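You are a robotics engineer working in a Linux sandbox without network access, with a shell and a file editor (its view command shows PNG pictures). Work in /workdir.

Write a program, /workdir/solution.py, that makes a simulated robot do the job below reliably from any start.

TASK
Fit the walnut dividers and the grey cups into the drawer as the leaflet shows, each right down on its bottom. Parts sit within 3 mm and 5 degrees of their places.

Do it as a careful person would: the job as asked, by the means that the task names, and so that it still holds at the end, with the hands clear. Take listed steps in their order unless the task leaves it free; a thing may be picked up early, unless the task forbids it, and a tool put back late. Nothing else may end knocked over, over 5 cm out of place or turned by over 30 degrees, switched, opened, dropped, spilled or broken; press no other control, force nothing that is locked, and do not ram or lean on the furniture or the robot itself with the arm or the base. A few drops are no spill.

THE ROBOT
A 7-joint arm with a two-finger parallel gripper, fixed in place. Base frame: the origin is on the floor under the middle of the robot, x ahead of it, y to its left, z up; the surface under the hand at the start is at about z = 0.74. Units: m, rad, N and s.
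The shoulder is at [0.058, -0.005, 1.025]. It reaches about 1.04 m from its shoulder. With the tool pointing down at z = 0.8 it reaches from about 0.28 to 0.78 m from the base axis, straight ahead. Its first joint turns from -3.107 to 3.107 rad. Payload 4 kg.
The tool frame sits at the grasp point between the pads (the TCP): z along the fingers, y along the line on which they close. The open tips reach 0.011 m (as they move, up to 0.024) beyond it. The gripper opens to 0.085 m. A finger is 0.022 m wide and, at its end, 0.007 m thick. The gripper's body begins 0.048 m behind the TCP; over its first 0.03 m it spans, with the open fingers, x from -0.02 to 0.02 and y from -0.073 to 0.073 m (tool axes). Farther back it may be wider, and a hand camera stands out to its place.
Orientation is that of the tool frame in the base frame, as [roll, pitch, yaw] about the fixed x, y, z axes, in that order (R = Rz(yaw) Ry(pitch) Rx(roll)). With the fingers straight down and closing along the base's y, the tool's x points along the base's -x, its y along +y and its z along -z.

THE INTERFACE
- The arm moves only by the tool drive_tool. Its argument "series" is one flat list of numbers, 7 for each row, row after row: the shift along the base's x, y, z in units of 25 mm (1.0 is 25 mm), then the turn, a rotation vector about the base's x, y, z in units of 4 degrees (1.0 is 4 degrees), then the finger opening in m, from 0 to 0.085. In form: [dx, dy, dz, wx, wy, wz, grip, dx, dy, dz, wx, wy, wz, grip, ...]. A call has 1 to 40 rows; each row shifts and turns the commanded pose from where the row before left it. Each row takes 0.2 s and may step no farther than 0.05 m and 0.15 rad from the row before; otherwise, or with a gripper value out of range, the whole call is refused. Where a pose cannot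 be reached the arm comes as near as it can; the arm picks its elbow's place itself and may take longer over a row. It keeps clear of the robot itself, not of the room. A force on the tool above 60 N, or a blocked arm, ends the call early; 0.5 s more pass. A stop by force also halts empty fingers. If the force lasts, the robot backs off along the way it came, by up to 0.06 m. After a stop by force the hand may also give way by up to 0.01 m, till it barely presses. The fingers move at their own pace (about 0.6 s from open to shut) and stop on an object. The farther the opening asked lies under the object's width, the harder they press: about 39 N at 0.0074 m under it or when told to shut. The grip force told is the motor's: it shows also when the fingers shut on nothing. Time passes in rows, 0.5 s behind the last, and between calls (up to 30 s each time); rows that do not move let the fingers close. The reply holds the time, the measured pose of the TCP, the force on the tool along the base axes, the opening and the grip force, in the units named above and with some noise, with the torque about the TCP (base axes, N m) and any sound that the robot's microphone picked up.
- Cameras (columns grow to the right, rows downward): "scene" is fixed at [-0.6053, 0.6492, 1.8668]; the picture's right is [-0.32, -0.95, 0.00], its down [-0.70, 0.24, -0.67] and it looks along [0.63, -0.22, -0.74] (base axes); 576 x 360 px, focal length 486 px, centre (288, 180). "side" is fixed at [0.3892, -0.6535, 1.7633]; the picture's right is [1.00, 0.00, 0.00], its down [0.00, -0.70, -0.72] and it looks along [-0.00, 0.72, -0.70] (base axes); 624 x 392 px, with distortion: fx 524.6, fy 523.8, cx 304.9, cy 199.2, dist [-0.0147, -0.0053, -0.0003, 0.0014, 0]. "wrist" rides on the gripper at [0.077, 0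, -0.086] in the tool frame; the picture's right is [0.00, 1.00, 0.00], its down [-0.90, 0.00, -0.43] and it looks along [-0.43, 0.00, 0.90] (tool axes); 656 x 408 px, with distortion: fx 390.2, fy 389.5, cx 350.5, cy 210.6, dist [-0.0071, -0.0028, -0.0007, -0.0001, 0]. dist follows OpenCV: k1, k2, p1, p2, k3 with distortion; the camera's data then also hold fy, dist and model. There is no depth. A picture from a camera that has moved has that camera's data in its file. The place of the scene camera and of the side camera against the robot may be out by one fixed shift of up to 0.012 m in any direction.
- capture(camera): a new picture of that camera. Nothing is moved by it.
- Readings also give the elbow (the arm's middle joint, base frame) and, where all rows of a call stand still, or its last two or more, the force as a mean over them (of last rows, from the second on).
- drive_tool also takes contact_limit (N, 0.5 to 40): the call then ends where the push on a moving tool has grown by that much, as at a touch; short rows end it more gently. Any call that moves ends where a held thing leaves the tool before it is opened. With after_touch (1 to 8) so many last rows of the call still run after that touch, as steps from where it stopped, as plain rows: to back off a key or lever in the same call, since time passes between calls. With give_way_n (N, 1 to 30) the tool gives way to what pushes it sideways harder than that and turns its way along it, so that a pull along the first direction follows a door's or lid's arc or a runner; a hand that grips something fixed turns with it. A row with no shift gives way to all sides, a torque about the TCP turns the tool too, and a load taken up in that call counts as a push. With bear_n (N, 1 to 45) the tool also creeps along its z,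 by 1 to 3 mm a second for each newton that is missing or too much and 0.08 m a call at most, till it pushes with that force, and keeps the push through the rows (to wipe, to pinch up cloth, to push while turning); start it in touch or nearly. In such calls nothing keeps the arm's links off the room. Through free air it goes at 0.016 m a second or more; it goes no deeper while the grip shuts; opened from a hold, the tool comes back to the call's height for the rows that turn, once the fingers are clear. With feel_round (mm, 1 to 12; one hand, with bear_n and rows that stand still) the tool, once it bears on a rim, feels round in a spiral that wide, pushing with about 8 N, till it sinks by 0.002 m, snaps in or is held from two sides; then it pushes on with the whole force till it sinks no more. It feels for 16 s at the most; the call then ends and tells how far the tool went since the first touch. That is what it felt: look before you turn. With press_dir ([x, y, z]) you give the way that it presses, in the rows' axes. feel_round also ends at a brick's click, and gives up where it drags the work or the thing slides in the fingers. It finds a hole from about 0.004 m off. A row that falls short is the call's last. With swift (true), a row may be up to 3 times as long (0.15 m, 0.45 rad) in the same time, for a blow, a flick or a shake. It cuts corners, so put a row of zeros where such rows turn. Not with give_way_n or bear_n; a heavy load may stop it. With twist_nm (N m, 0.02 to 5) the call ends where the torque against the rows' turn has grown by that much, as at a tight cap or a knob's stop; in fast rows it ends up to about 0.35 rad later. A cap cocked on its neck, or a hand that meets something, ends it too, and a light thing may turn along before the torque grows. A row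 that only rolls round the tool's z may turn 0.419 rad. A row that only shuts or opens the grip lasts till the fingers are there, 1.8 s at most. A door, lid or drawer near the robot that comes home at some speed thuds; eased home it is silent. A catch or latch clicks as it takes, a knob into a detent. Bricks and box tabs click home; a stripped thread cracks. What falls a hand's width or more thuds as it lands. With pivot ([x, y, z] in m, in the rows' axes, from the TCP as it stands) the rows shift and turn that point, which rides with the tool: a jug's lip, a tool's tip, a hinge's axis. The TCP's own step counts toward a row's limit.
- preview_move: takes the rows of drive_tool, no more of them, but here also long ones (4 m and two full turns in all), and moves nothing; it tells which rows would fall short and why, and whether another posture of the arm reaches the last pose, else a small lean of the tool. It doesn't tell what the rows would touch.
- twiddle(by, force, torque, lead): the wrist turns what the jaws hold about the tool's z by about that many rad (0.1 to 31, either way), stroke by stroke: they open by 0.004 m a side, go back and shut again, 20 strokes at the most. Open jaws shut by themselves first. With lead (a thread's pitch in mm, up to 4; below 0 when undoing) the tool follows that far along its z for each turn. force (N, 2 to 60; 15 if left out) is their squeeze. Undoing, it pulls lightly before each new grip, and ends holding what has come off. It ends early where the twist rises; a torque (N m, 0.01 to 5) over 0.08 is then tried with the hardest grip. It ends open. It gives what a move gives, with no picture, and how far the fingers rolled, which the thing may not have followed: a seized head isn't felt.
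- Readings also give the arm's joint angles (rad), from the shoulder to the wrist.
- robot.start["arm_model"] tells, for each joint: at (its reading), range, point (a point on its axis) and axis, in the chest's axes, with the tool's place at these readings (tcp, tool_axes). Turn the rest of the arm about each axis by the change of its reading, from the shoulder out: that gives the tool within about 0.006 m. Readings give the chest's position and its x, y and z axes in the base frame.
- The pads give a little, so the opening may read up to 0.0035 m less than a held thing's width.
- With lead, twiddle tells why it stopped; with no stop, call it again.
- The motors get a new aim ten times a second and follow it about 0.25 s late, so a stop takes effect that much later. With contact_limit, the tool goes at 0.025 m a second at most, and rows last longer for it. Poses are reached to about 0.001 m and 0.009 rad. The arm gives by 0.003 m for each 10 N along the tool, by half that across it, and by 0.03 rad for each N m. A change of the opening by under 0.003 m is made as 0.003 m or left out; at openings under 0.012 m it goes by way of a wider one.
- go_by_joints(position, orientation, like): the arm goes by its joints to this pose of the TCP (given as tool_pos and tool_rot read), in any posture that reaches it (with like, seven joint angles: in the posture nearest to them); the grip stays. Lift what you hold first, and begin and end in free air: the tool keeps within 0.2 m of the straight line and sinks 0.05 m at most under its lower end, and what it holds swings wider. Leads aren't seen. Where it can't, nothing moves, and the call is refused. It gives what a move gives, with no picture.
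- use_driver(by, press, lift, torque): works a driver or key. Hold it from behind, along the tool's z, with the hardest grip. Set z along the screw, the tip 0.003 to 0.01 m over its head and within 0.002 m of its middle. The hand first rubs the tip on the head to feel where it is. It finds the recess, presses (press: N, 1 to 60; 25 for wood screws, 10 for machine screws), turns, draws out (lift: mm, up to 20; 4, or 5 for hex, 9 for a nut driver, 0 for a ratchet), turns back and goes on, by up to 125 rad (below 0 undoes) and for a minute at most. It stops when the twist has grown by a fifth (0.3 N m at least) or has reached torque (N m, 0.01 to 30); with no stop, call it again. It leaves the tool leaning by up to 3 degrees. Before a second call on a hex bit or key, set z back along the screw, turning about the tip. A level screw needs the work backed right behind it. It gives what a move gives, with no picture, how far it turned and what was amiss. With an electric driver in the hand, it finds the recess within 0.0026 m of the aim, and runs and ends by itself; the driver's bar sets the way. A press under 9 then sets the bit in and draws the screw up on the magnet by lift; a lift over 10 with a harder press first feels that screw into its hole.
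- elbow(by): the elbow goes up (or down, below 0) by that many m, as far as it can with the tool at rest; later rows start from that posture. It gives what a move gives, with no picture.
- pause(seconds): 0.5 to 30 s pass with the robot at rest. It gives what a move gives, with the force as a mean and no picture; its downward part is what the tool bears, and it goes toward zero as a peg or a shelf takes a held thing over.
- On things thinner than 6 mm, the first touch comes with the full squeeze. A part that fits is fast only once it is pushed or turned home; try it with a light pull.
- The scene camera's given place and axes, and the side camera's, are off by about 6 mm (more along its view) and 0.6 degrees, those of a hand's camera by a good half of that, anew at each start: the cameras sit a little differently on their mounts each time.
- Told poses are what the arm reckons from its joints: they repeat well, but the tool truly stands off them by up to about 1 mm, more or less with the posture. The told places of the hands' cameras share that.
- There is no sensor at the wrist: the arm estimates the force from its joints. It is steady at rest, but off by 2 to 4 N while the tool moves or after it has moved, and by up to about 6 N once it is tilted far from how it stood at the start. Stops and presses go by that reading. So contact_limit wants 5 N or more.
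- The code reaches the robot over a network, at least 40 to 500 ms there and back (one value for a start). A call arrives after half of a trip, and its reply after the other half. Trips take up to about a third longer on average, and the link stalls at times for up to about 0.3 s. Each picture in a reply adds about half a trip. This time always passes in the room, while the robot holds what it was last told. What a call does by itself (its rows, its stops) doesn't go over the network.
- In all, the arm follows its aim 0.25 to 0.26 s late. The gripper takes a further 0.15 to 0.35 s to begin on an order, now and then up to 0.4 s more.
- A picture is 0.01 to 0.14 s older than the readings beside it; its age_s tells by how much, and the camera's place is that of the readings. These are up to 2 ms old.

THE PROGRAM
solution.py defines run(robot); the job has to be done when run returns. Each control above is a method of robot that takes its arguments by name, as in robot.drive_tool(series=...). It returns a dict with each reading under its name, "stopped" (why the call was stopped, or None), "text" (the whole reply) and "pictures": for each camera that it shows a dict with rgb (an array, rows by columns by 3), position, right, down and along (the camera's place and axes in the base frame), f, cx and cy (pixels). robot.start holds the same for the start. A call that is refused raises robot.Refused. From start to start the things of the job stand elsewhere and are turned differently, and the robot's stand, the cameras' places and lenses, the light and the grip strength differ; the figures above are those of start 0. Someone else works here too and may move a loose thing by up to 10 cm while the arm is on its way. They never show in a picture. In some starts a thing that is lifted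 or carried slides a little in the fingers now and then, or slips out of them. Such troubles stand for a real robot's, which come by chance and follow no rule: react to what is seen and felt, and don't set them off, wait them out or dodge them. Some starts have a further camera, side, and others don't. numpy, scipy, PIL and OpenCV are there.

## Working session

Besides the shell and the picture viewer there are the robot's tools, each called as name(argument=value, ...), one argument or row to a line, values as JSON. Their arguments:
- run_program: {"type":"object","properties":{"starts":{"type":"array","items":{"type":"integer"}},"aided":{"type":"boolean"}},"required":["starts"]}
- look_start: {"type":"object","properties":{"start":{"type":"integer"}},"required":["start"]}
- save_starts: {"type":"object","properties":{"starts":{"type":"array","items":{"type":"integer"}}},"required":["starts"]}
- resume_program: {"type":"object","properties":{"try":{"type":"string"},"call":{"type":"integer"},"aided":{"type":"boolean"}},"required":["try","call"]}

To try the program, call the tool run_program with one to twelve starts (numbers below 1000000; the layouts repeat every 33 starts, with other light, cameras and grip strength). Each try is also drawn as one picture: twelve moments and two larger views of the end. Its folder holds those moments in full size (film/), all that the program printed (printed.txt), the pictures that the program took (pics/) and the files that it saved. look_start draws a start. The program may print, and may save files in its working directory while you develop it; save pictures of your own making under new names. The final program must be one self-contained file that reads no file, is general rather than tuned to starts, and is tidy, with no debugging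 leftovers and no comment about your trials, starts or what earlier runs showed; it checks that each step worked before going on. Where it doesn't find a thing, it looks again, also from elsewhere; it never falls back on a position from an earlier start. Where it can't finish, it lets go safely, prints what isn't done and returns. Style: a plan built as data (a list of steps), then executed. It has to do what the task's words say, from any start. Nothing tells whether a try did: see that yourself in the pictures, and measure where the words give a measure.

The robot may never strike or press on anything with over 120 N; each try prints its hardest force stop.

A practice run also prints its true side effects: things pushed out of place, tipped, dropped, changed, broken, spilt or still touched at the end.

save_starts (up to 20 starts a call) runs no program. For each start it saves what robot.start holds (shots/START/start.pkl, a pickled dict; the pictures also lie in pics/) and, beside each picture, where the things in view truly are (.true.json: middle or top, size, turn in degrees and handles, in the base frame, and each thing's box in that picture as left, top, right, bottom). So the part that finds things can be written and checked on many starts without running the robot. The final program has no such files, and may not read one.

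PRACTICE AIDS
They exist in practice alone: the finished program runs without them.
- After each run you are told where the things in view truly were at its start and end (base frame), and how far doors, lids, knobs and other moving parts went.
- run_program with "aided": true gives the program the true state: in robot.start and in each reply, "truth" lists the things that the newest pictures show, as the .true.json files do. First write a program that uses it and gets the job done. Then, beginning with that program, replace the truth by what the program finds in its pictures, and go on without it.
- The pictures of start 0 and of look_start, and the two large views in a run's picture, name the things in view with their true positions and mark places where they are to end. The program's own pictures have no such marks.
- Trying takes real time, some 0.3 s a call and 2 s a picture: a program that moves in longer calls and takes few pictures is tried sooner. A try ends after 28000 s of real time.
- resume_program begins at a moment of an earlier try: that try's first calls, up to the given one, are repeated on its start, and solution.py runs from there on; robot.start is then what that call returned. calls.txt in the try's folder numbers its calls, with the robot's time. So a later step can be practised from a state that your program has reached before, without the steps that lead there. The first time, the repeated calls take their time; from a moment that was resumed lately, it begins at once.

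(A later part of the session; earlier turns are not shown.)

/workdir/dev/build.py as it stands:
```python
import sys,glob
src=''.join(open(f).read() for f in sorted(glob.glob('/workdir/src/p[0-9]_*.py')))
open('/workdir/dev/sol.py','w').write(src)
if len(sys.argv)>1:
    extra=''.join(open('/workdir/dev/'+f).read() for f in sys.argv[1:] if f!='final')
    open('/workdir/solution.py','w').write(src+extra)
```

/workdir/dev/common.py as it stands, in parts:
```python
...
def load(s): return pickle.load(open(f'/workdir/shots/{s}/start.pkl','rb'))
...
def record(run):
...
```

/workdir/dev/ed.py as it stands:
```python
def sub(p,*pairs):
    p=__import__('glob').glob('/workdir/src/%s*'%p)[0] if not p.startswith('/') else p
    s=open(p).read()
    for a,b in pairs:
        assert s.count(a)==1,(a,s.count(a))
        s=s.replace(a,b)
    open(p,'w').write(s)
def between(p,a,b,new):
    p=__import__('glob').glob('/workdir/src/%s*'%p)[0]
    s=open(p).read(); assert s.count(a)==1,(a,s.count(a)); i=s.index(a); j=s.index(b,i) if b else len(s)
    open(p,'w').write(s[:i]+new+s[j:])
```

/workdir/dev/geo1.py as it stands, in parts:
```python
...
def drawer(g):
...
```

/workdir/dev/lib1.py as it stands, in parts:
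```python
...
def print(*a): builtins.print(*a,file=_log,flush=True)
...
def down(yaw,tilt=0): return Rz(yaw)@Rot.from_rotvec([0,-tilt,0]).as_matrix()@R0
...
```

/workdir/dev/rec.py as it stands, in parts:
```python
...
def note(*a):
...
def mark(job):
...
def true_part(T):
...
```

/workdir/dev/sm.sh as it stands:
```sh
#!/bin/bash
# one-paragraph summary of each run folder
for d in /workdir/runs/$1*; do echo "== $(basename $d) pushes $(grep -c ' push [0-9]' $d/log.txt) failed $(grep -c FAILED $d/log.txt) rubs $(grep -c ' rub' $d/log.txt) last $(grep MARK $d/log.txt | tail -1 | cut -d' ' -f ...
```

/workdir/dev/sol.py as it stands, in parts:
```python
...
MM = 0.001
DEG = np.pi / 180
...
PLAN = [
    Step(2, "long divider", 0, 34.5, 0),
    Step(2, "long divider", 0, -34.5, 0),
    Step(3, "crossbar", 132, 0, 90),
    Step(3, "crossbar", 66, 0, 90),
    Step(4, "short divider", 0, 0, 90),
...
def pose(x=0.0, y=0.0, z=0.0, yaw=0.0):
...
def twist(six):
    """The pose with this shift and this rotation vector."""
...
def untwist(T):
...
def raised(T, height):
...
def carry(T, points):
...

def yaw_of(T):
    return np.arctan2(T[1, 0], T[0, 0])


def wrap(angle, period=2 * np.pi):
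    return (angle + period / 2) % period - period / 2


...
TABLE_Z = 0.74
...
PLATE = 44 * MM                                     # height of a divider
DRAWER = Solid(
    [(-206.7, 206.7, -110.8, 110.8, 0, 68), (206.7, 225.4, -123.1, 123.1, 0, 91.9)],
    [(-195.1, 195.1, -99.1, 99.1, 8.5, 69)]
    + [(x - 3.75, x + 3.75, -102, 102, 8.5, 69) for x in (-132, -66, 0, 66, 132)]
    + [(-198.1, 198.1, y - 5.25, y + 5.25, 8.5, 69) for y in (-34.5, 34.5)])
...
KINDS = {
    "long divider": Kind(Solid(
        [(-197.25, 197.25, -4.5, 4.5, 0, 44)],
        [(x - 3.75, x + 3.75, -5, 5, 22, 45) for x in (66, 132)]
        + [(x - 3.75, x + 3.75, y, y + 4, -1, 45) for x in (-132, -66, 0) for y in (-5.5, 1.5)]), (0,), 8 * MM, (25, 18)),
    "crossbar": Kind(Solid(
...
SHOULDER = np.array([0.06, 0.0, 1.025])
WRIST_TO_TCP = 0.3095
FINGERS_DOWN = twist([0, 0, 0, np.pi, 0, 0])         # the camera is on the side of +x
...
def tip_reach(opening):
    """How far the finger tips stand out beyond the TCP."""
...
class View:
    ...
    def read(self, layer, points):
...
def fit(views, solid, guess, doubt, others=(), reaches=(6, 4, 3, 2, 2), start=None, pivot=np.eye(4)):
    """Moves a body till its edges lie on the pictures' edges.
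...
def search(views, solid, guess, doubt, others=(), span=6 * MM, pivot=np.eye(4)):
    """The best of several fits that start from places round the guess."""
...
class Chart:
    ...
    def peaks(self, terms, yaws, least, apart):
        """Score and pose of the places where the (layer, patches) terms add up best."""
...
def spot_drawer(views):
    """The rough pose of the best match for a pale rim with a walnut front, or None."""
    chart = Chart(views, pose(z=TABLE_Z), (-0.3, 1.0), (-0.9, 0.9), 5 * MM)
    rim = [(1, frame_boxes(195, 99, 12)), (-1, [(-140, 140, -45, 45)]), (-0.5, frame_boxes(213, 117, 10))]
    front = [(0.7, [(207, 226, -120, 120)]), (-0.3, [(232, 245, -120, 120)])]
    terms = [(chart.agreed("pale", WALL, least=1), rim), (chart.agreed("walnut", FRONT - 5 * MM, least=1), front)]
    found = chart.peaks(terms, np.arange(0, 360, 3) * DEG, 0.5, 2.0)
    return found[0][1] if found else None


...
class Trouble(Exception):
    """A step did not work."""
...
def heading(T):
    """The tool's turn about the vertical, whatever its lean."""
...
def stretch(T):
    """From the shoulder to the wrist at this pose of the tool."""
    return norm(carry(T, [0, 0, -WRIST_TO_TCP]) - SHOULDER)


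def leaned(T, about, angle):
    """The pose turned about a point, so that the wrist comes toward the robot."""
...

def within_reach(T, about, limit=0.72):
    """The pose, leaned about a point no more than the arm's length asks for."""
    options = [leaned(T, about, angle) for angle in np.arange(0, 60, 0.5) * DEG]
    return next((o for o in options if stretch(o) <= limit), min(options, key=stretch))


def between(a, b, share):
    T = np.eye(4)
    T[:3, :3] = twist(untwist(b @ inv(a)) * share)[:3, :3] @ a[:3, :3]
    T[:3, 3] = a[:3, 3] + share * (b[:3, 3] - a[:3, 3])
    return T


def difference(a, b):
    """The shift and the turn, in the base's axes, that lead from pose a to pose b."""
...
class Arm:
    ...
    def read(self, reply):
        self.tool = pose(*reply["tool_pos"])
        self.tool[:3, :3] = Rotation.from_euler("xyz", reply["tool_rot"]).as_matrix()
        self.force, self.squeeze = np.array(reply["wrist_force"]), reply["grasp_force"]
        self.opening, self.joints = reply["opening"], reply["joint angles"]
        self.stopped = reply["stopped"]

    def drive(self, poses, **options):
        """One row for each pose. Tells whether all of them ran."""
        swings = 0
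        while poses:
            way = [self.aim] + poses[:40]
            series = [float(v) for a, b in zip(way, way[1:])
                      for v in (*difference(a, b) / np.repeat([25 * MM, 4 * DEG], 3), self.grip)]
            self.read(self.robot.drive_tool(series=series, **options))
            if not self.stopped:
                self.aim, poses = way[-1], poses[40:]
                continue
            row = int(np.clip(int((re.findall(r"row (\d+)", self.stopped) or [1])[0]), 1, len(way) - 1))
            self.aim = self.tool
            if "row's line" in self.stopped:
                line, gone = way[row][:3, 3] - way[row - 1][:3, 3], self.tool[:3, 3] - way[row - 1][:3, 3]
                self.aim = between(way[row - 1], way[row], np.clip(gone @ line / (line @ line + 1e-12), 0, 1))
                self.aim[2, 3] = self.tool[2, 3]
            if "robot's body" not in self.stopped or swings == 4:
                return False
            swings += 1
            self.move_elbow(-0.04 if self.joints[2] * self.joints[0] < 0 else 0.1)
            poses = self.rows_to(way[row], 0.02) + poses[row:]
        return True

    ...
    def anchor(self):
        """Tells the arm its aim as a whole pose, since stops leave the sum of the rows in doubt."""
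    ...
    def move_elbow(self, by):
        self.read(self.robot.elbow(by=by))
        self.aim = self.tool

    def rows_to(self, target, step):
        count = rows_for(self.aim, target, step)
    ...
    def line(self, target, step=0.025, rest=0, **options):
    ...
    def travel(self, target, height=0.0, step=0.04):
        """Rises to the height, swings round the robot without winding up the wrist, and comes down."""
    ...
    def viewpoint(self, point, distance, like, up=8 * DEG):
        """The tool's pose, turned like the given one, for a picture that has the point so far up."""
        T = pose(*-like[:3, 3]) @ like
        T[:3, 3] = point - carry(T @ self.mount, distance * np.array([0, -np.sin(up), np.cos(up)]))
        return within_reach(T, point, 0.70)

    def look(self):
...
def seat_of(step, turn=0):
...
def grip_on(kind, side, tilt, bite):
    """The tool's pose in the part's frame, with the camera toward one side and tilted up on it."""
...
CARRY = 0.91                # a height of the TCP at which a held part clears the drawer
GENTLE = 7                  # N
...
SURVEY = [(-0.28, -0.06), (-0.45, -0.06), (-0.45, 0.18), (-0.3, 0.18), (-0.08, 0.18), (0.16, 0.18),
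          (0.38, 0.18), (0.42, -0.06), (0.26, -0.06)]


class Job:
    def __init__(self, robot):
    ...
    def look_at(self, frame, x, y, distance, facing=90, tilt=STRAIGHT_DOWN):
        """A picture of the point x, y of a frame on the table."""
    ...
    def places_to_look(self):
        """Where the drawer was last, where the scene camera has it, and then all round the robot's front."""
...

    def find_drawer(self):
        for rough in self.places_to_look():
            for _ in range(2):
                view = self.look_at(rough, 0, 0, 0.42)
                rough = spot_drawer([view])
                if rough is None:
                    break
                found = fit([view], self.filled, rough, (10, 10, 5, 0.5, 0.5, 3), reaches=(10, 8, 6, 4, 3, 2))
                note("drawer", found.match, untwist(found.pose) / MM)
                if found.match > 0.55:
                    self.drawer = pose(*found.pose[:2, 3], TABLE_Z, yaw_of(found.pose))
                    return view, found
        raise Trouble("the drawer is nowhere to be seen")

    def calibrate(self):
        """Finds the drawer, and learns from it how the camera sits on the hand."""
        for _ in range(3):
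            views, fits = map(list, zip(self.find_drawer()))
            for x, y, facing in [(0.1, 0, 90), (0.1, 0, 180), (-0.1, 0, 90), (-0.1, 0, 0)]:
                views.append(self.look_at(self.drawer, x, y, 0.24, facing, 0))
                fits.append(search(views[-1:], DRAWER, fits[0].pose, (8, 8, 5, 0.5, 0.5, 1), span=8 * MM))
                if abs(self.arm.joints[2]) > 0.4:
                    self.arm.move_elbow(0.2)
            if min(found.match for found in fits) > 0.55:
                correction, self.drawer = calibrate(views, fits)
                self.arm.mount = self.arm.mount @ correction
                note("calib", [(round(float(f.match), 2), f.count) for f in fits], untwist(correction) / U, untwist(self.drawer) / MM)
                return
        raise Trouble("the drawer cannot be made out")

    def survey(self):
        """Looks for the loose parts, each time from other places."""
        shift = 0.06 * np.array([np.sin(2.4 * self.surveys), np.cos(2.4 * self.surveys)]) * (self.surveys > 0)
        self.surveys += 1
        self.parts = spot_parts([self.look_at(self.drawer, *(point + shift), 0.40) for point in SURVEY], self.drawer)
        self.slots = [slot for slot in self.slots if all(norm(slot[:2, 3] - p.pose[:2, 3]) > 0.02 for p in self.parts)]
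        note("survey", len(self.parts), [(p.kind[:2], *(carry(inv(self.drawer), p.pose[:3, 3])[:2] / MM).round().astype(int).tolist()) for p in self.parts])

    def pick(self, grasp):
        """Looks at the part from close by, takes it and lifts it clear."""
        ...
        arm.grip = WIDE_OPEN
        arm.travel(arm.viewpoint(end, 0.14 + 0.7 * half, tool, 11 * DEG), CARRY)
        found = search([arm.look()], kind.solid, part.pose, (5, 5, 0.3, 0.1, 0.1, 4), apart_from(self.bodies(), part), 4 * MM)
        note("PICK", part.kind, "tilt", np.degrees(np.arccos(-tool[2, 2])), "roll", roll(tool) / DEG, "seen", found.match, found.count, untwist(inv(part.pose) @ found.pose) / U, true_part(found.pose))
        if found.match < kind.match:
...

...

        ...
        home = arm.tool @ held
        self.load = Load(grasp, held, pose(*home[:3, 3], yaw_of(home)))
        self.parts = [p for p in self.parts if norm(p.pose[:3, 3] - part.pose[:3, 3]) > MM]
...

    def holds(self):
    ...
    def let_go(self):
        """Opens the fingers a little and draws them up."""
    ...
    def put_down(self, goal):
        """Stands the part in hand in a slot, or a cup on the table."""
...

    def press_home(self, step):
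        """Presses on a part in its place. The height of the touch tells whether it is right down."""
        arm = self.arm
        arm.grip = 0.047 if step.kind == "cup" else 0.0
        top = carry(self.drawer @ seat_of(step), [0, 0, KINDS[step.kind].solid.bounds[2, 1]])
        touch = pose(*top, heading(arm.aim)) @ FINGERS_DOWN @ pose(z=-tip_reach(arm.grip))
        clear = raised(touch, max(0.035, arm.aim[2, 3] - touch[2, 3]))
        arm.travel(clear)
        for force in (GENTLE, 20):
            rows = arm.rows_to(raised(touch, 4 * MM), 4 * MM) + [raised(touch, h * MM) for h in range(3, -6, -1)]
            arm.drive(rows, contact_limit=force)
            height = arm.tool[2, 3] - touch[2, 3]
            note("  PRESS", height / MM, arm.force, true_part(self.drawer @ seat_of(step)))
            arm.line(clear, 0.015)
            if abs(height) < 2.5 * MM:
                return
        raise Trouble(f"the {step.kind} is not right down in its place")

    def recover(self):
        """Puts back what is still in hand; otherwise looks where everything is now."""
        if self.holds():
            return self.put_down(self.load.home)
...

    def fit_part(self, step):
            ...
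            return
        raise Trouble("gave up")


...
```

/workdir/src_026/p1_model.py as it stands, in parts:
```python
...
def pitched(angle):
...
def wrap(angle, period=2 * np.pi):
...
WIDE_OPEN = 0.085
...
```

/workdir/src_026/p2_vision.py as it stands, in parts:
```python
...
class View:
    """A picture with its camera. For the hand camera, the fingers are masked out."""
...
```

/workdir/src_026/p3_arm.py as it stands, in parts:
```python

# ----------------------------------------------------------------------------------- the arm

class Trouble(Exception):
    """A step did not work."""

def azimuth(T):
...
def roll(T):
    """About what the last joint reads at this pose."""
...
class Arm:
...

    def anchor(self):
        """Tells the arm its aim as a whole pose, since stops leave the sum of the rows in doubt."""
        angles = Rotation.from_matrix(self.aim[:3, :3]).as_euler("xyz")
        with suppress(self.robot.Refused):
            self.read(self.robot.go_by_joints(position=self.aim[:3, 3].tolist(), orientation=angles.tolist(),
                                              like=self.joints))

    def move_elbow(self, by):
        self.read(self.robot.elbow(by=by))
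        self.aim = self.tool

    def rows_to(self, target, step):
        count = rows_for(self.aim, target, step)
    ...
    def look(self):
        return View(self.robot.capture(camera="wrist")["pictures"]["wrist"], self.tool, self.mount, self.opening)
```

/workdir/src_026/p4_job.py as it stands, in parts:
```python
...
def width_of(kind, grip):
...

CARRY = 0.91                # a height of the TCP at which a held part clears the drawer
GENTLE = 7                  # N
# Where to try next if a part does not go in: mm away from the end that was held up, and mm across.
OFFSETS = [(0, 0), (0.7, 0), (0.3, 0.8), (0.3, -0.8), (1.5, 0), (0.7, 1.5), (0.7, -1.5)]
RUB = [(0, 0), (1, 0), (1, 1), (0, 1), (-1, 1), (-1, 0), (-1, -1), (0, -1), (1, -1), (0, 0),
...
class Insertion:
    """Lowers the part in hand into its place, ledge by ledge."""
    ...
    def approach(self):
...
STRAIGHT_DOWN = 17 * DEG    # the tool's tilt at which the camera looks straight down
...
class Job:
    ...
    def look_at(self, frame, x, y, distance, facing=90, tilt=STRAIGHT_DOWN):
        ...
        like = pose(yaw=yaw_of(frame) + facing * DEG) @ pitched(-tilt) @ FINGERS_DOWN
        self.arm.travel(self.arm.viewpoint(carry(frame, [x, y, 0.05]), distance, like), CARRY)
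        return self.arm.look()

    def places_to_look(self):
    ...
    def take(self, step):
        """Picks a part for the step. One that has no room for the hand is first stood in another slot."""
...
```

```bash
cd /workdir/dev; python3 - <<'E'
from ed import *
sub('p1',('''def yaw_of(T):
    return np.arctan2(T[1, 0], T[0, 0])
''','''def yaw_of(T):
    return np.arctan2(T[1, 0], T[0, 0])


def levelled(T, z):
    return pose(*T[:2, 3], z, yaw_of(T))
'''))
sub('p2',('''    found = chart.peaks(terms, np.arange(0, 360, 3) * DEG, 0.5, 2.0)
    return found[0][1] if found else None
''','''    found = chart.peaks(terms, np.arange(0, 360, 3) * DEG, 0.5, 0.2)
    return next((T for _, T in found if 0.25 < norm(T[:2, 3] - SHOULDER[:2]) < 0.8), None)
'''))
between('p3','def within_reach','def between','''def within_reach(T, about, limit=0.72, nearest=0.0):
    """The pose, leaned about a point no more than it takes to have the wrist neither too far nor too near."""
    def excess(option):
        return max(0, stretch(option) - limit, nearest - norm((carry(option, WRIST) - SHOULDER)[:2]))

    way = 1 if stretch(T) > limit else -1
    return min((leaned(T, about, way * angle) for angle in np.arange(0, 60, 0.5) * DEG), key=excess) if excess(T) else T


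''')
sub('p3',('carry(T, [0, 0, -WRIST_TO_TCP]) - SHOULDER','carry(T, WRIST) - SHOULDER'),
('''        self.stopped = reply["stopped"]
''','''        self.short = next((reply[name] for name in reply if name.startswith("out of reach")), None)
        self.stopped = reply["stopped"] or self.short
'''),
('''            if "robot's body" not in self.stopped or swings == 4:
                return False
            swings += 1
            self.move_elbow(-0.04 if self.joints[2] * self.joints[0] < 0 else 0.1)
''','''            if not self.short or swings == 4:
                return False
            swings += 1
            self.move_elbow(-0.04 if "robot's body" in self.short and self.joints[2] * self.joints[0] < 0.2 else 0.1)
'''),
('''        self.read(self.robot.elbow(by=by))
        self.aim = self.tool
''','''        self.read(self.robot.elbow(by=by))
        self.aim = self.tool
        self.anchor()
'''),
('return within_reach(T, point, 0.70)','return within_reach(T, point, 0.70, 0.36)'))
sub('p1',('WRIST_TO_TCP = 0.3095','WRIST = (0, 0, -0.3095)                              # in the tool frame'))
between('p4','    def find_drawer','    def survey','''    def find_drawer(self):
        """Gets a good picture of the drawer from right above it."""
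        for rough in self.places_to_look():
            for _ in range(3):
                view = self.look_at(rough, 0, 0, 0.42)
                if abs(self.arm.joints[2]) > 0.6:
                    self.arm.move_elbow(0.2)
                spotted = spot_drawer([view])
                if spotted is None:
                    break
                found = max((fit([view], self.filled, spotted @ pose(yaw=turn), (15, 10, 5, 0.5, 0.5, 3),
                                 reaches=(12, 10, 8, 6, 4, 3, 2)) for turn in (0, np.pi)), key=lambda f: f.match)
                note("drawer", found.match, untwist(found.pose) / MM)
                above, rough = norm(difference(rough, found.pose)) < 0.1, levelled(found.pose, TABLE_Z)
                if above and found.match > 0.65:
                    self.drawer = rough
                    return view, found
        raise Trouble("the drawer is nowhere to be seen")

    def calibrate(self):
        """Finds the drawer, and learns from it how the camera sits on the hand."""
        for _ in range(3):
            views, fits = map(list, zip(self.find_drawer()))
            for x, y, facing in [(0.1, 0, 90), (0.1, 0, 180), (-0.1, 0, 90), (-0.1, 0, 0)]:
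                views.append(self.look_at(self.drawer, x, y, 0.24, facing, 0))
                fits.append(search(views[-1:], DRAWER, fits[0].pose, (8, 8, 5, 0.5, 0.5, 1), span=8 * MM))
                if abs(self.arm.joints[2]) > 0.4:
                    self.arm.move_elbow(0.2)
            if min(found.match for found in fits) > 0.55:
                correction, self.drawer = calibrate(views, fits)
                self.arm.mount = self.arm.mount @ correction
                note("calib", [(round(float(f.match), 2), f.count) for f in fits], untwist(correction) / U, untwist(self.drawer) / MM)
                return
        raise Trouble("the drawer cannot be made out")

''')
sub('p4',('''        arm.travel(arm.viewpoint(end, 0.14 + 0.7 * half, tool, 11 * DEG), CARRY)
        found = search([arm.look()], kind.solid,''','''        views = []
        if half > 0.05:
            middle = carry(part.pose, [0, 0, PLATE])
            aslant = part.pose @ twist([0, 0, 0, 18 * DEG * np.sign(carry(inv(part.pose), SHOULDER)[1]) * -1, 0, 0]) @ grasp.grip
            arm.travel(arm.viewpoint(middle, 0.15 + 1.4 * half, aslant, 0), CARRY)
            views.append(arm.look())
        arm.travel(arm.viewpoint(end, 0.14 + 0.7 * half, tool, 11 * DEG), CARRY)
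        found = search(views + [arm.look()], kind.solid,'''),
('pose(*home[:3, 3], yaw_of(home))','levelled(home, home[2, 3])'),
('np.degrees(np.arccos(-tool[2, 2]))','np.degrees(np.arccos(np.clip(-tool[2, 2], -1, 1)))'))
between('p4','    def press_home','    def recover','''    def press_home(self, step):
        """Presses on a part in its place. The height of the touch tells whether it is right down."""
        arm, (_, half), _, (_, top) = self.arm, *KINDS[step.kind].solid.bounds
        arm.grip, turn = 0.047 if step.kind == "cup" else 0.0, heading(arm.aim)
        for along, force in PRESSES:
            spot = carry(self.drawer @ seat_of(step), [along * half * (half > 0.05), 0, top])
            touch = pose(*spot, turn) @ FINGERS_DOWN @ pose(z=-tip_reach(arm.grip))
            clear = raised(touch, max(0.035, arm.aim[2, 3] - touch[2, 3]))
            arm.travel(clear)
            rows = arm.rows_to(raised(touch, 4 * MM), 4 * MM) + [raised(touch, h * MM) for h in range(3, -6, -1)]
            met = not arm.drive(rows, contact_limit=force)
            height = arm.tool[2, 3] - touch[2, 3]
            note("  PRESS", along, met, height / MM, arm.force, true_part(self.drawer @ seat_of(step)))
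            arm.line(clear, 0.015)
            if height < -3 * MM:
                break
            if not along and height < 2.8 * MM:
                return
        raise Trouble(f"the {step.kind} is not right down in its place")

''')
sub('p4',('''          (0.38, 0.18), (0.42, -0.06), (0.26, -0.06)]
''','''          (0.38, 0.18), (0.42, -0.06), (0.26, -0.06)]
# Where along its half length a part is pressed till it is right down, and with how many N.
PRESSES = [(0, GENTLE), (0, 15), (0.5, 15), (-0.5, 15), (0, 15), (0.8, 20), (-0.8, 20), (0, 20)]
'''))
between('p4','        raise Trouble("gave up")',None,'''        raise Trouble(f"the {step.kind} could not be fitted")

    def withdraw(self):
        """Stands what is still in hand back in its place, and lifts the hand clear."""
        with suppress(Trouble, self.robot.Refused):
            if self.holds():
                self.put_down(self.load.home)
        with suppress(Trouble, self.robot.Refused):
            self.let_go()
            self.arm.travel(raised(self.arm.aim, max(0, 1.0 - self.arm.aim[2, 3])))


U = np.repeat([MM, DEG], 3)


def run(robot):
    job, left = Job(robot), list(PLAN)
    try:
        job.calibrate()
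        job.survey()
        while left:
            mark(job)
            job.fit_part(left[0])
            left.pop(0)
    except (Trouble, robot.Refused) as trouble:
        print(f"Stopped: {trouble}.")
    job.withdraw()
    for step in left:
        print(f"Not done: the {step.kind} of panel {step.panel}, at x {step.x} mm, y {step.y} mm in the drawer.")
''')
E
python3 build.py rec.py; python3 - <<'E'
import sys; sys.path.insert(0,'/workdir/dev')
from sol import *
P=pose(0.6,0,0.748,np.pi/2); g=grip_on('crossbar',0,0,25)
a=P@twist([0,0,0,18*DEG*np.sign(carry(inv(P),SHOULDER)[1])*-1,0,0])@g
print(carry(a,WRIST))
E
```

```text
[4.91117862e-01 2.41766913e-17 1.08310476e+00]
```

run_program(
  starts=[23,21,1,16],
  aided=true,
)

```text
start 23: the program ran to its end; ended at 743 s after 398 calls; force stops 0; side effects: none; picture: runs/027_start23/film.png
truly, at the start (base frame, m): long divider middle [0.385, 0.575, 0.77], turned -47.0 degrees; long divider middle [0.415, 0.603, 0.77], turned -47.0 degrees; notched crossbar middle [0.106, 0.638, 0.77], turned -27.0 degrees; notched crossbar middle [0.143, 0.619, 0.77], turned -27.0 degrees; short divider middle [0.506, 0.202, 0.77], turned -54.0 degrees; short divider middle [0.533, 0.166, 0.77], turned -54.0 degrees; short divider middle [0.559, 0.129, 0.77], turned -54.0 degrees; short divider middle [0.602, 0.294, 0.77], turned -30.0 degrees; short divider middle [0.641, 0.272, 0.77], turned -30.0 degrees; short divider middle [0.68, 0.249, 0.77], turned -30.0 degrees; square cup middle [-0.06, 0.6, 0.769], turned -63.0 degrees; square cup middle [-0.1, 0.717, 0.769], turned 107.0 degrees; square cup middle [0.223, 0.803, 0.769], turned 54.0 degrees; narrow slotted block middle [0.124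, 0.628, 0.751], turned -27.0 degrees
truly, at the end (base frame, m): long divider middle [0.35, 0.427, 0.771], turned -45.0 degrees; long divider middle [0.301, 0.379, 0.771], turned -45.0 degrees; notched crossbar middle [0.372, 0.357, 0.771], turned -45.0 degrees; notched crossbar middle [0.418, 0.31, 0.771], turned -45.0 degrees; short divider middle [0.327, 0.499, 0.771], turned -45.0 degrees; short divider middle [0.325, 0.403, 0.771], turned -45.0 degrees; short divider middle [0.232, 0.496, 0.771], turned -45.0 degrees; short divider middle [0.28, 0.545, 0.771], turned -45.0 degrees; short divider middle [0.23, 0.401, 0.771], turned -45.0 degrees; short divider middle [0.374, 0.452, 0.771], turned -45.0 degrees; square cup middle [0.346, 0.284, 0.778], turned -135.0 degrees; square cup middle [0.444, 0.382, 0.778], turned 45.0 degrees; square cup middle [0.442, 0.287, 0.778], turned -45.0 degrees; grooved drawer middle [0.332, 0.396, 0.786], turned -45.0 degrees; wide slotted block middle [0.532, 0.166, 0.751], turned -54.0 degrees; wide slotted block middle [0.64, 0.272, 0.751], turned -30.0 degrees

start 21: the program ran to its end; ended at 809 s after 470 calls; force stops 0; side effects: none; picture: runs/027_start21/film.png
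truly, at the start (base frame, m): long divider middle [0.614, 0.191, 0.77], turned -97.0 degrees; long divider middle [0.654, 0.186, 0.77], turned -97.0 degrees; notched crossbar middle [0.486, 0.516, 0.77], turned -104.0 degrees; notched crossbar middle [0.476, 0.475, 0.77], turned -104.0 degrees; short divider middle [0.398, -0.07, 0.77], turned -97.0 degrees; short divider middle [0.392, -0.115, 0.77], turned -97.0 degrees; short divider middle [0.386, -0.159, 0.77], turned -97.0 degrees; short divider middle [0.491, -0.131, 0.77], turned -91.0 degrees; short divider middle [0.491, -0.176, 0.77], turned -91.0 degrees; short divider middle [0.49, -0.221, 0.77], turned -91.0 degrees; square cup middle [0.324, 0.661, 0.769], turned 96.0 degrees; square cup middle [0.323, 0.526, 0.769], turned -26.0 degrees; square cup middle [0.616, 0.654, 0.769], turned -87.0 degrees; grooved drawer middle [0.415, 0.195, 0.786], turned -90.0 degrees; long slotted block middle [0.634, 0.189, 0.751], turned -7.0 degrees; wide slotted block middle [0.392, -0.115, 0.751], turned -97.0 degrees
truly, at the end (base frame, m): long divider middle [0.449, 0.205, 0.771], turned -90.0 degrees; long divider middle [0.38, 0.205, 0.771], turned -90.0 degrees; notched crossbar middle [0.414, 0.139, 0.771], turned -90.0 degrees; notched crossbar middle [0.415, 0.073, 0.771], turned -90.0 degrees; short divider middle [0.484, 0.205, 0.771], turned -90.0 degrees; short divider middle [0.415, 0.205, 0.771], turned -90.0 degrees; short divider middle [0.415, 0.337, 0.771], turned -90.0 degrees; short divider middle [0.464, -0.044, 0.743], turned -150.0 degrees; short divider middle [0.346, 0.271, 0.771], turned -90.0 degrees; short divider middle [0.484, 0.27, 0.771], turned -90.0 degrees; square cup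 middle [0.324, 0.661, 0.769], turned 96.0 degrees; square cup middle [0.323, 0.526, 0.769], turned -26.0 degrees; square cup middle [0.616, 0.654, 0.769], turned -87.0 degrees; wide slotted block middle [0.391, -0.115, 0.751], turned -97.0 degrees; grooved drawer middle [0.415, 0.195, 0.786], turned -90.0 degrees; wide slotted block middle [0.49, -0.177, 0.751], turned -89.0 degrees
Stopped: the short divider could not be fitted.
Not done: the short divider of panel 5, at x -132 mm, y 69 mm in the drawer.
Not done: the cup of panel 6, at x 99 mm, y -69 mm in the drawer.
Not done: the cup of panel 6, at x 99 mm, y 69 mm in the drawer.
Not done: the cup of panel 6, at x 165 mm, y 0 mm in the drawer.

start 1: the program ran to its end; ended at 580 s after 305 calls; force stops 0; side effects: none; picture: runs/027_start1/film.png
truly, at the start (base frame, m): long divider middle [0.545, 0.438, 0.77], turned -48.0 degrees; long divider middle [0.575, 0.465, 0.77], turned -48.0 degrees; notched crossbar middle [0.289, 0.614, 0.77], turned -51.0 degrees; notched crossbar middle [0.316, 0.582, 0.77], turned -51.0 degrees; short divider middle [0.564, 0.004, 0.77], turned -13.0 degrees; short divider middle [0.608, -0.006, 0.77], turned -13.0 degrees; short divider middle [0.652, -0.016, 0.77], turned -13.0 degrees; short divider middle [0.744, 0.154, 0.77], turned -52.0 degrees; short divider middle [0.772, 0.119, 0.77], turned -52.0 degrees; short divider middle [0.8, 0.083, 0.77], turned -52.0 degrees; square cup middle [0.131, 0.425, 0.769], turned 113.0 degrees; square cup middle [0.152, 0.647, 0.769], turned 11.0 degrees; square cup middle [0.237, 0.767, 0.769], turned 114.0 degrees; narrow slotted block middle [0.302, 0.598, 0.751], turned -51.0 degrees; grooved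 drawer middle [0.438, 0.29, 0.786], turned -45.0 degrees
truly, at the end (base frame, m): long divider middle [0.456, 0.322, 0.771], turned -45.0 degrees; long divider middle [0.407, 0.273, 0.771], turned -45.0 degrees; notched crossbar middle [0.478, 0.251, 0.771], turned -45.0 degrees; notched crossbar middle [0.525, 0.204, 0.771], turned -45.0 degrees; short divider middle [0.432, 0.297, 0.771], turned -45.0 degrees; short divider middle [0.338, 0.39, 0.771], turned -45.0 degrees; short divider middle [0.48, 0.346, 0.771], turned -45.0 degrees; short divider middle [0.336, 0.295, 0.771], turned -45.0 degrees; short divider middle [0.433, 0.393, 0.771], turned -45.0 degrees; short divider middle [0.387, 0.439, 0.771], turned -45.0 degrees; square cup middle [0.453, 0.179, 0.778], turned 43.0 degrees; square cup middle [0.549, 0.276, 0.778], turned -45.0 degrees; square cup middle [0.548, 0.182, 0.778], turned -45.0 degrees; grooved drawer middle [0.438, 0.29, 0.786], turned -45.0 degrees; wide slotted block middle [0.607, -0.006, 0.751], turned -13.0 degrees; wide slotted block middle [0.772, 0.119, 0.751], turned -52.0 degrees

start 16: the program ran to its end; ended at 49 s after 25 calls; force stops 0; side effects: none; picture: runs/027_start16/film.png
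truly, at the start (base frame, m): long divider middle [0.464, 0.538, 0.77], turned -52.0 degrees; long divider middle [0.495, 0.562, 0.77], turned -52.0 degrees; notched crossbar middle [0.152, 0.69, 0.77], turned -38.0 degrees; notched crossbar middle [0.185, 0.664, 0.77], turned -38.0 degrees; short divider middle [0.513, 0.183, 0.77], turned -47.0 degrees; short divider middle [0.544, 0.15, 0.77], turned -47.0 degrees; short divider middle [0.574, 0.117, 0.77], turned -47.0 degrees; short divider middle [0.658, 0.271, 0.77], turned -67.0 degrees; short divider middle [0.676, 0.23, 0.77], turned -67.0 degrees; short divider middle [0.693, 0.188, 0.77], turned -67.0 degrees; square cup middle [-0.011, 0.813, 0.769], turned 36.0 degrees; square cup middle [0.086, 0.725, 0.769], turned -46.0 degrees; square cup middle [0.256, 0.851, 0.769], turned -172.0 degrees
truly, at the end (base frame, m): long divider middle [0.464, 0.538, 0.77], turned -52.0 degrees; long divider middle [0.495, 0.562, 0.77], turned -52.0 degrees; notched crossbar middle [0.152, 0.69, 0.77], turned -38.0 degrees; notched crossbar middle [0.185, 0.664, 0.77], turned -38.0 degrees; short divider middle [0.513, 0.183, 0.77], turned -47.0 degrees; short divider middle [0.544, 0.15, 0.77], turned -47.0 degrees; short divider middle [0.574, 0.117, 0.77], turned -47.0 degrees; short divider middle [0.658, 0.271, 0.77], turned -67.0 degrees; short divider middle [0.676, 0.23, 0.77], turned -67.0 degrees; short divider middle [0.693, 0.188, 0.77], turned -67.0 degrees; square cup middle [-0.011, 0.813, 0.769], turned 36.0 degrees; square cup middle [0.086, 0.725, 0.769], turned -46.0 degrees; square cup middle [0.256, 0.851, 0.769], turned -172.0 degrees; narrow slotted block middle [0.168, 0.677, 0.751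], turned -38.0 degrees
Stopped: the arm was stopped on its way: stopped in row 4: the arm was blocked (arm near the robot's body); the commanded pose is now the measured one.
Not done: the long divider of panel 2, at x 0 mm, y 34.5 mm in the drawer.
Not done: the long divider of panel 2, at x 0 mm, y -34.5 mm in the drawer.
Not done: the crossbar of panel 3, at x 132 mm, y 0 mm in the drawer.
Not done: the crossbar of panel 3, at x 66 mm, y 0 mm in the drawer.
Not done: the short divider of panel 4, at x 0 mm, y 0 mm in the drawer.
Not done: the short divider of panel 4, at x -132 mm, y 0 mm in the drawer.
Not done: the short divider of panel 4, at x -66 mm, y -69 mm in the drawer.
Not done: the short divider of panel 5, at x 0 mm, y 69 mm in the drawer.
Not done: the short divider of panel 5, at x -66 mm, y 69 mm in the drawer.
Not done: the short divider of panel 5, at x -132 mm, y 69 mm in the drawer.
Not done: the cup of panel 6, at x 99 mm, y -69 mm in the drawer.
Not done: the cup of panel 6, at x 99 mm, y 69 mm in the drawer.
Not done: the cup of panel 6, at x 165 mm, y 0 mm in the drawer.
```

```bash
cd /workdir/dev; ./sm.sh 027 200 14; cat > calls.py <<'E'
from common import *
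import sys
d=glob.glob('/workdir/runs/%s*'%sys.argv[1])[0]; st,rec=record(d)
for i,(n,kw,rep) in enumerate(rec):
    if int(sys.argv[2])<=i+1<=int(sys.argv[3]) and 'tool_pos' in rep: print(i+1,n[:6],len(kw.get('series',[]))//7,kw.get('by',''),np.array(rep['tool_pos'])*1000,np.array(rep['tool_rot']),np.array(rep['joint angles']),'o%.1f'%(rep['opening']*1000),np.array(rep['wrist_force']),(rep.get('out of reach, approached as far as the arm can') or '')[:70],(rep['stopped'] or '')[:70])
E
python3 calls.py 027_start16 1 30; python3 calls.py 027_start23 1 12
```

```text
== 027_start1 pushes 22 failed 0 rubs 0 last MARK 12 surveys 13 
== 027_start16 pushes 0 failed 0 rubs 0 last  surveys 
#22 p7 !! drive_tool stopped in row 4: the arm was blocked (arm near the robot's body) []
== 027_start21 pushes 14 failed 0 rubs 0 last MARK 9 surveys 13 13 5 4 3 3 3 3 4 3 3 
#43 p17 !! drive_tool stopped in row 8: the held thing left the tool []
#43 p17 TROUBLE the long divider did not come up: stopped in row 8: the held thing left the tool; the commanded pose
#195 p52 !! drive_tool stopped in row 7: the held thing left the tool ['heard: thud']
#195 p52 TROUBLE the arm was stopped on its way: stopped in row 7: the held thing left the tool; the commanded pose i
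#257 p70 TROUBLE no short divider is to be seen
#299 p84 TROUBLE no short divider is to be seen
#321 p94 TROUBLE no short divider is to be seen
#345 p104 TROUBLE no short divider is to be seen
#369 p114 TROUBLE no short divider is to be seen
#393 p124 TROUBLE no short divider is to be seen
#419 p135 TROUBLE the short divider is not where it was
#443 p145 TROUBLE no short divider is to be seen
#467 p155 TROUBLE no short divider is to be seen
== 027_start23 pushes 29 failed 7 rubs 0 last MARK 12 surveys 13 3 
#92 p25 TROUBLE the long divider does not go in
#98 p26 put down 0 0.44 3.85 [-0.9 -1. 3. ]
#308 p67 !! drive_tool stopped in row 6: the held thing left the tool ['heard: thud']
#308 p67 TROUBLE the arm was stopped on its way: stopped in row 6: the held thing left the tool; the commanded pose i
2 drive_ 20  [ 316.   366.7 1106.2] [ 3.14 -0.28  0.79] [ 1.87  0.17  1.04  1.59 -0.13  1.19 -0.04] o85.2 [-0.7 -0.1  1.3]  
4 elbow 0 0.2 [ 315.9  366.8 1106.2] [ 3.14 -0.28  0.79] [ 1.87  0.17  1.04  1.59 -0.13  1.19 -0.04] o85.2 [-0.7  0.   1.1] row 1 
5 go_by_ 0  [ 315.9  366.9 1106.2] [ 3.14 -0.28  0.79] [ 1.82  0.16  0.98  1.59 -0.11  1.18 -0.05] o85.2 [ 0.3 -0.5  0.4]  
6 drive_ 8  [393.3 327.9 933.2] [-3.14  0.    0.79] [ 1.3   0.57  0.83  1.63 -0.45  1.15  0.43] o85.2 [-0.3  0.4 -0.5]  
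8 elbow 0 0.2 [393.4 328.  933.5] [-3.14  0.    0.79] [ 1.12  0.51  0.53  1.62 -0.28  1.09  0.27] o85.2 [ 0.3 -0.5  2.1] row 1 
9 go_by_ 0  [393.3 328.  933.3] [-3.14  0.    0.79] [ 1.1   0.51  0.5   1.62 -0.26  1.09  0.26] o85.2 [-0.7  2.1  0.2]  
10 drive_ 15  [400.3 327.5 933.6] [-3.14  0.    2.36] [ 0.82  0.49  0.09  1.59 -0.05  1.06  1.64] o85.2 [-0.8 -0.1  0.8]  
12 drive_ 15  [250.8 468.7 933.6] [-3.14  0.    0.79] [ 1.44  0.58  0.43  1.48 -0.25  1.14 -0.18] o85.2 [-1.5 -1.1  1.7]  
14 elbow 0 0.2 [251.1 468.7 933.7] [-3.14  0.    0.79] [ 1.32  0.56  0.22  1.47 -0.13  1.12 -0.29] o85.2 [-1.5  0.9  0.4] row 1 
15 go_by_ 0  [251.1 468.6 933.4] [3.14 0.   0.79] [ 1.3   0.56  0.19  1.47 -0.11  1.12 -0.3 ] o85.2 [-1.   2.1  0.2]  
16 drive_ 15  [251.3 475.7 933.5] [ 3.14  0.   -0.78] [ 1.53  0.61  0.58  1.46 -0.35  1.18 -1.68] o85.2 [ 0.5 -1.7  0.9]  
18 elbow 0 0.2 [251.5 475.9 933.6] [ 3.14  0.   -0.78] [ 1.47  0.6   0.47  1.45 -0.29  1.16 -1.73] o85.2 [-0.5 -2.1  2.5] row 1 
19 go_by_ 0  [251.4 475.8 933.6] [ 3.14  0.   -0.78] [ 1.47  0.6   0.48  1.45 -0.29  1.16 -1.73] o85.2 [-0.6 -2.2  2.5]  
20 drive_ 15  [  52.4  525.5 1087.3] [-3.14 -0.3   0.78] [ 1.65  0.38 -0.11  1.3   0.29  1.3  -1.02] o85.2 [-0.1 -2.2  0. ]  
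22 drive_ 8  [  28.   554.3 1086. ] [-3.14 -0.3   0.79] [ 1.67  0.46 -0.16  1.18  0.33  1.36 -1.07] o85.2 [ 1.1 -0.5 -1.1]  stopped in row 4: the arm was blocked (arm near the robot's body); the
23 drive_ 2  [  29.2  554.  1087.1] [-3.14 -0.3   0.78] [ 1.67  0.46 -0.15  1.18  0.33  1.35 -1.06] o85.2 [-1.3 -0.3 -1.4]  
24 drive_ 3  [  29.4  553.6 1146.5] [-3.14 -0.3   0.78] [ 1.68  0.46 -0.16  0.98  0.32  1.54 -1.01] o85.2 [ 0.   0.6 -0.4]  
25 drive_ 4  [  29.7  553.4 1146.6] [-3.14 -0.3   0.78] [ 1.68  0.46 -0.16  0.98  0.32  1.54 -1.01] o85.2 [-0.1  0.3  0. ]  
2 drive_ 20  [  17.3  380.3 1097. ] [ 3.14 -0.01  3.05] [ 1.74  0.16  0.09  1.51 -0.02  1.46  1.4 ] o85.3 [-2.4 -0.4  1.3] row 2 (row 2: the arm would meet the robot's body; short by 0.006 m an 
3 elbow 0 -0.04 [  17.1  380.2 1097.2] [ 3.14 -0.01  3.05] [ 1.74  0.16  0.09  1.51 -0.02  1.46  1.4 ] o85.3 [-2.4 -0.4  1.2] row 1 
4 drive_ 19  [  41.5  385.3 1098.3] [-3.14 -0.03  2.85] [ 1.87  0.17  0.34  1.51 -0.09  1.46  1.32] o85.3 [-1.4  0.4  1.4] row 3 (row 3: the arm would meet the robot's body; short by 0.015 m an 
5 elbow 0 0.1 [  41.4  385.2 1098.4] [-3.14 -0.03  2.85] [ 1.87  0.17  0.34  1.51 -0.09  1.46  1.32] o85.3 [-1.6  0.4  1.3] row 1 
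6 drive_ 17  [ 306.   354.2 1108.3] [ 3.13 -0.24  0.79] [ 2.09  0.24  1.38  1.59 -0.25  1.27  0.09] o85.3 [-4.6  0.2 -0.1]  
8 elbow 0 0.2 [ 305.9  354.4 1108.4] [ 3.13 -0.24  0.79] [ 2.09  0.24  1.38  1.59 -0.25  1.27  0.09] o85.3 [-4.7  0.2 -0.1] row 1 
9 go_by_ 0  [ 306.1  354.3 1108.3] [ 3.13 -0.24  0.79] [ 2.05  0.22  1.31  1.59 -0.21  1.26  0.05] o85.3 [-2.4  0.3  0.5]  
10 drive_ 8  [ 312.4  353.8 1095.6] [ 3.13 -0.22  0.79] [ 1.99  0.25  1.28  1.61 -0.25  1.24  0.1 ] o85.3 [-2.9  1.5  2.4] row 2 (row 2: the arm would meet the robot's body; short by 0.025 m an 
11 elbow 0 0.1 [ 312.4  353.9 1095.9] [ 3.13 -0.22  0.79] [ 1.88  0.2   1.1   1.6  -0.17  1.23  0.02] o85.3 [-2.   0.9  0.9] row 1 
12 go_by_ 0  [ 312.4  353.9 1095.8] [ 3.13 -0.22  0.79] [ 1.85  0.19  1.06  1.6  -0.15  1.22 -0.  ] o85.3 [-3.   0.3  0. ]  
```

```bash
cd /workdir/dev; python3 - <<'E'
from ed import *
sub('p3',('''            if not self.short or swings == 4:
                return False
            swings += 1
            self.move_elbow(-0.04 if "robot's body" in self.short and self.joints[2] * self.joints[0] < 0.2 else 0.1)
''','''            cramped = "robot's body" in self.stopped
            if not (cramped or self.short) or swings == 4:
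                return False
            swings += 1
            self.read(self.robot.elbow(by=-0.04 if cramped and self.joints[2] * self.joints[0] < 0 else 0.1))
            self.aim = self.tool
'''),
('''    def anchor(self):
        """Tells the arm its aim as a whole pose, since stops leave the sum of the rows in doubt."""
''','''    def anchor(self, like=None):
        """Tells the arm its aim as a whole pose, since stops leave the sum of the rows in doubt."""
'''),('like=self.joints))','like=like or self.joints))'),
('''    def move_elbow(self, by):
        self.read(self.robot.elbow(by=by))
        self.aim = self.tool
        self.anchor()
''','''    def set_elbow(self, target):
        """Keeps the elbow from drifting aside, and leans it away from the mast for work on the far left."""
        side, (_, shoulder, swing, elbow, _, wrist, last) = azimuth(self.aim), self.joints
        lean = float(np.clip(max(side, azimuth(target)) - 60 * DEG, 0, 0.6))
        if abs(swing + lean) > 0.3 or shoulder < 0:
            self.travel(raised(self.aim, max(0, CARRY - self.aim[2, 3])))
            self.anchor([side - lean, abs(shoulder), -lean, elbow, 0, wrist, last + wrap(roll(self.aim) - last)])
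'''),
('''        return View(self.robot.capture(camera="wrist")["pictures"]["wrist"], self.tool, self.mount, self.opening)
''','''        return View(self.robot.capture(camera="wrist")["pictures"]["wrist"], self.tool, self.mount, self.opening)

    def look_from(self, target):
        self.set_elbow(target)
        self.travel(target, CARRY)
        return self.look()
'''),
('''class Trouble(Exception):''','''CARRY = 0.91                # a height of the TCP at which a held part clears the drawer


class Trouble(Exception):'''),('-- the arm\n\n','-- the arm\n\n'))
sub('p4',('''CARRY = 0.91                # a height of the TCP at which a held part clears the drawer
''',''),
('''        self.arm.travel(self.arm.viewpoint(carry(frame, [x, y, 0.05]), distance, like), CARRY)
        return self.arm.look()
''','''        return self.arm.look_from(self.arm.viewpoint(carry(frame, [x, y, 0.05]), distance, like))
'''),
('''                if abs(self.arm.joints[2]) > 0.6:
                    self.arm.move_elbow(0.2)
''',''),('''                if abs(self.arm.joints[2]) > 0.4:
                    self.arm.move_elbow(0.2)
''',''),
('''            arm.travel(arm.viewpoint(middle, 0.15 + 1.4 * half, aslant, 0), CARRY)
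            views.append(arm.look())
        arm.travel(arm.viewpoint(end, 0.14 + 0.7 * half, tool, 11 * DEG), CARRY)
        found = search(views + [arm.look()], kind.solid,''','''            views.append(arm.look_from(arm.viewpoint(middle, 0.15 + 1.4 * half, aslant, 0)))
        views.append(arm.look_from(arm.viewpoint(end, 0.14 + 0.7 * half, tool, 11 * DEG)))
        found = search(views, kind.solid,'''))
E
cat > xdrop.py <<'E'


# ---- practice: let parts fall, to have fallen parts to work on
def drop(job, step, row):
    arm = job.arm; real = arm.robot; state = {"n": None}
    class Dropper:
        def __getattr__(s, n): return getattr(real, n)
        def drive_tool(s, series, **k):
            if job.load is not None:
                state["n"] = state["n"] or 0; rows = np.array(series).reshape(-1, 7)
                for i in range(len(rows)):
                    state["n"] += 1
                    if state["n"] >= row: rows[i, 6] = width_of(step.kind, job.load.grasp.grip) + 0.008
                    if state["n"] >= row + 3: rows[i, :6] = 0
                rep = real.drive_tool(series=rows.ravel().tolist(), **k)
                if state["n"] >= row: rep = {**rep, "stopped": "the held thing left the tool"}
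                return rep
            return real.drive_tool(series=series, **k)
    arm.robot = Dropper()
    try:
        job.take(step); Insertion(job, step).approach()
    except Trouble as t: note("DROPPED", step.kind, row, str(t)[:50], carry(inv(job.drawer), arm.tool[:3, 3]) / MM)
    arm.robot = real; job.load = None; arm.grip = WIDE_OPEN
    return arm.tool

def _run(robot):
    job = Job(robot); job.calibrate(); job.survey(); mark(job)
    rng = np.random.default_rng(int(robot.start["tool_pos"][0] * 1e4) % 997); spots = []
    for i in (0, 2, 4, 10, 8):
        if i == 8: job.parts = [p for p in job.parts if p.kind != "short divider" or abs(carry(inv(job.drawer), p.pose[:3, 3])[1] - y0) > 0.06]
        before = list(job.parts)
        spots.append(drop(job, PLAN[i], int(rng.integers(6, 17))))
        if i == 4: y0 = [carry(inv(job.drawer), p.pose[:3, 3])[1] for p in before if not any(p is q for q in job.parts)][0]
        x, y, _ = carry(inv(job.drawer), spots[-1][:3, 3])
        for lean in ((-20, -12), (20, -12), (0, 20)):
            like = pose(yaw=yaw_of(job.drawer)) @ twist([0, 0, 0, -lean[1] * DEG, lean[0] * DEG, 0]) @ pose(yaw=np.pi / 2) @ pitched(-STRAIGHT_DOWN) @ FINGERS_DOWN
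            job.arm.look_from(job.arm.viewpoint(carry(job.drawer, [x, y, 0.03]), 0.34, like))
        note("SEEN", PLAN[i].kind)
    job.find_drawer(); job.survey(); mark(job)
E
python3 build.py rec.py xdrop.py
```

```text
(no output)
```

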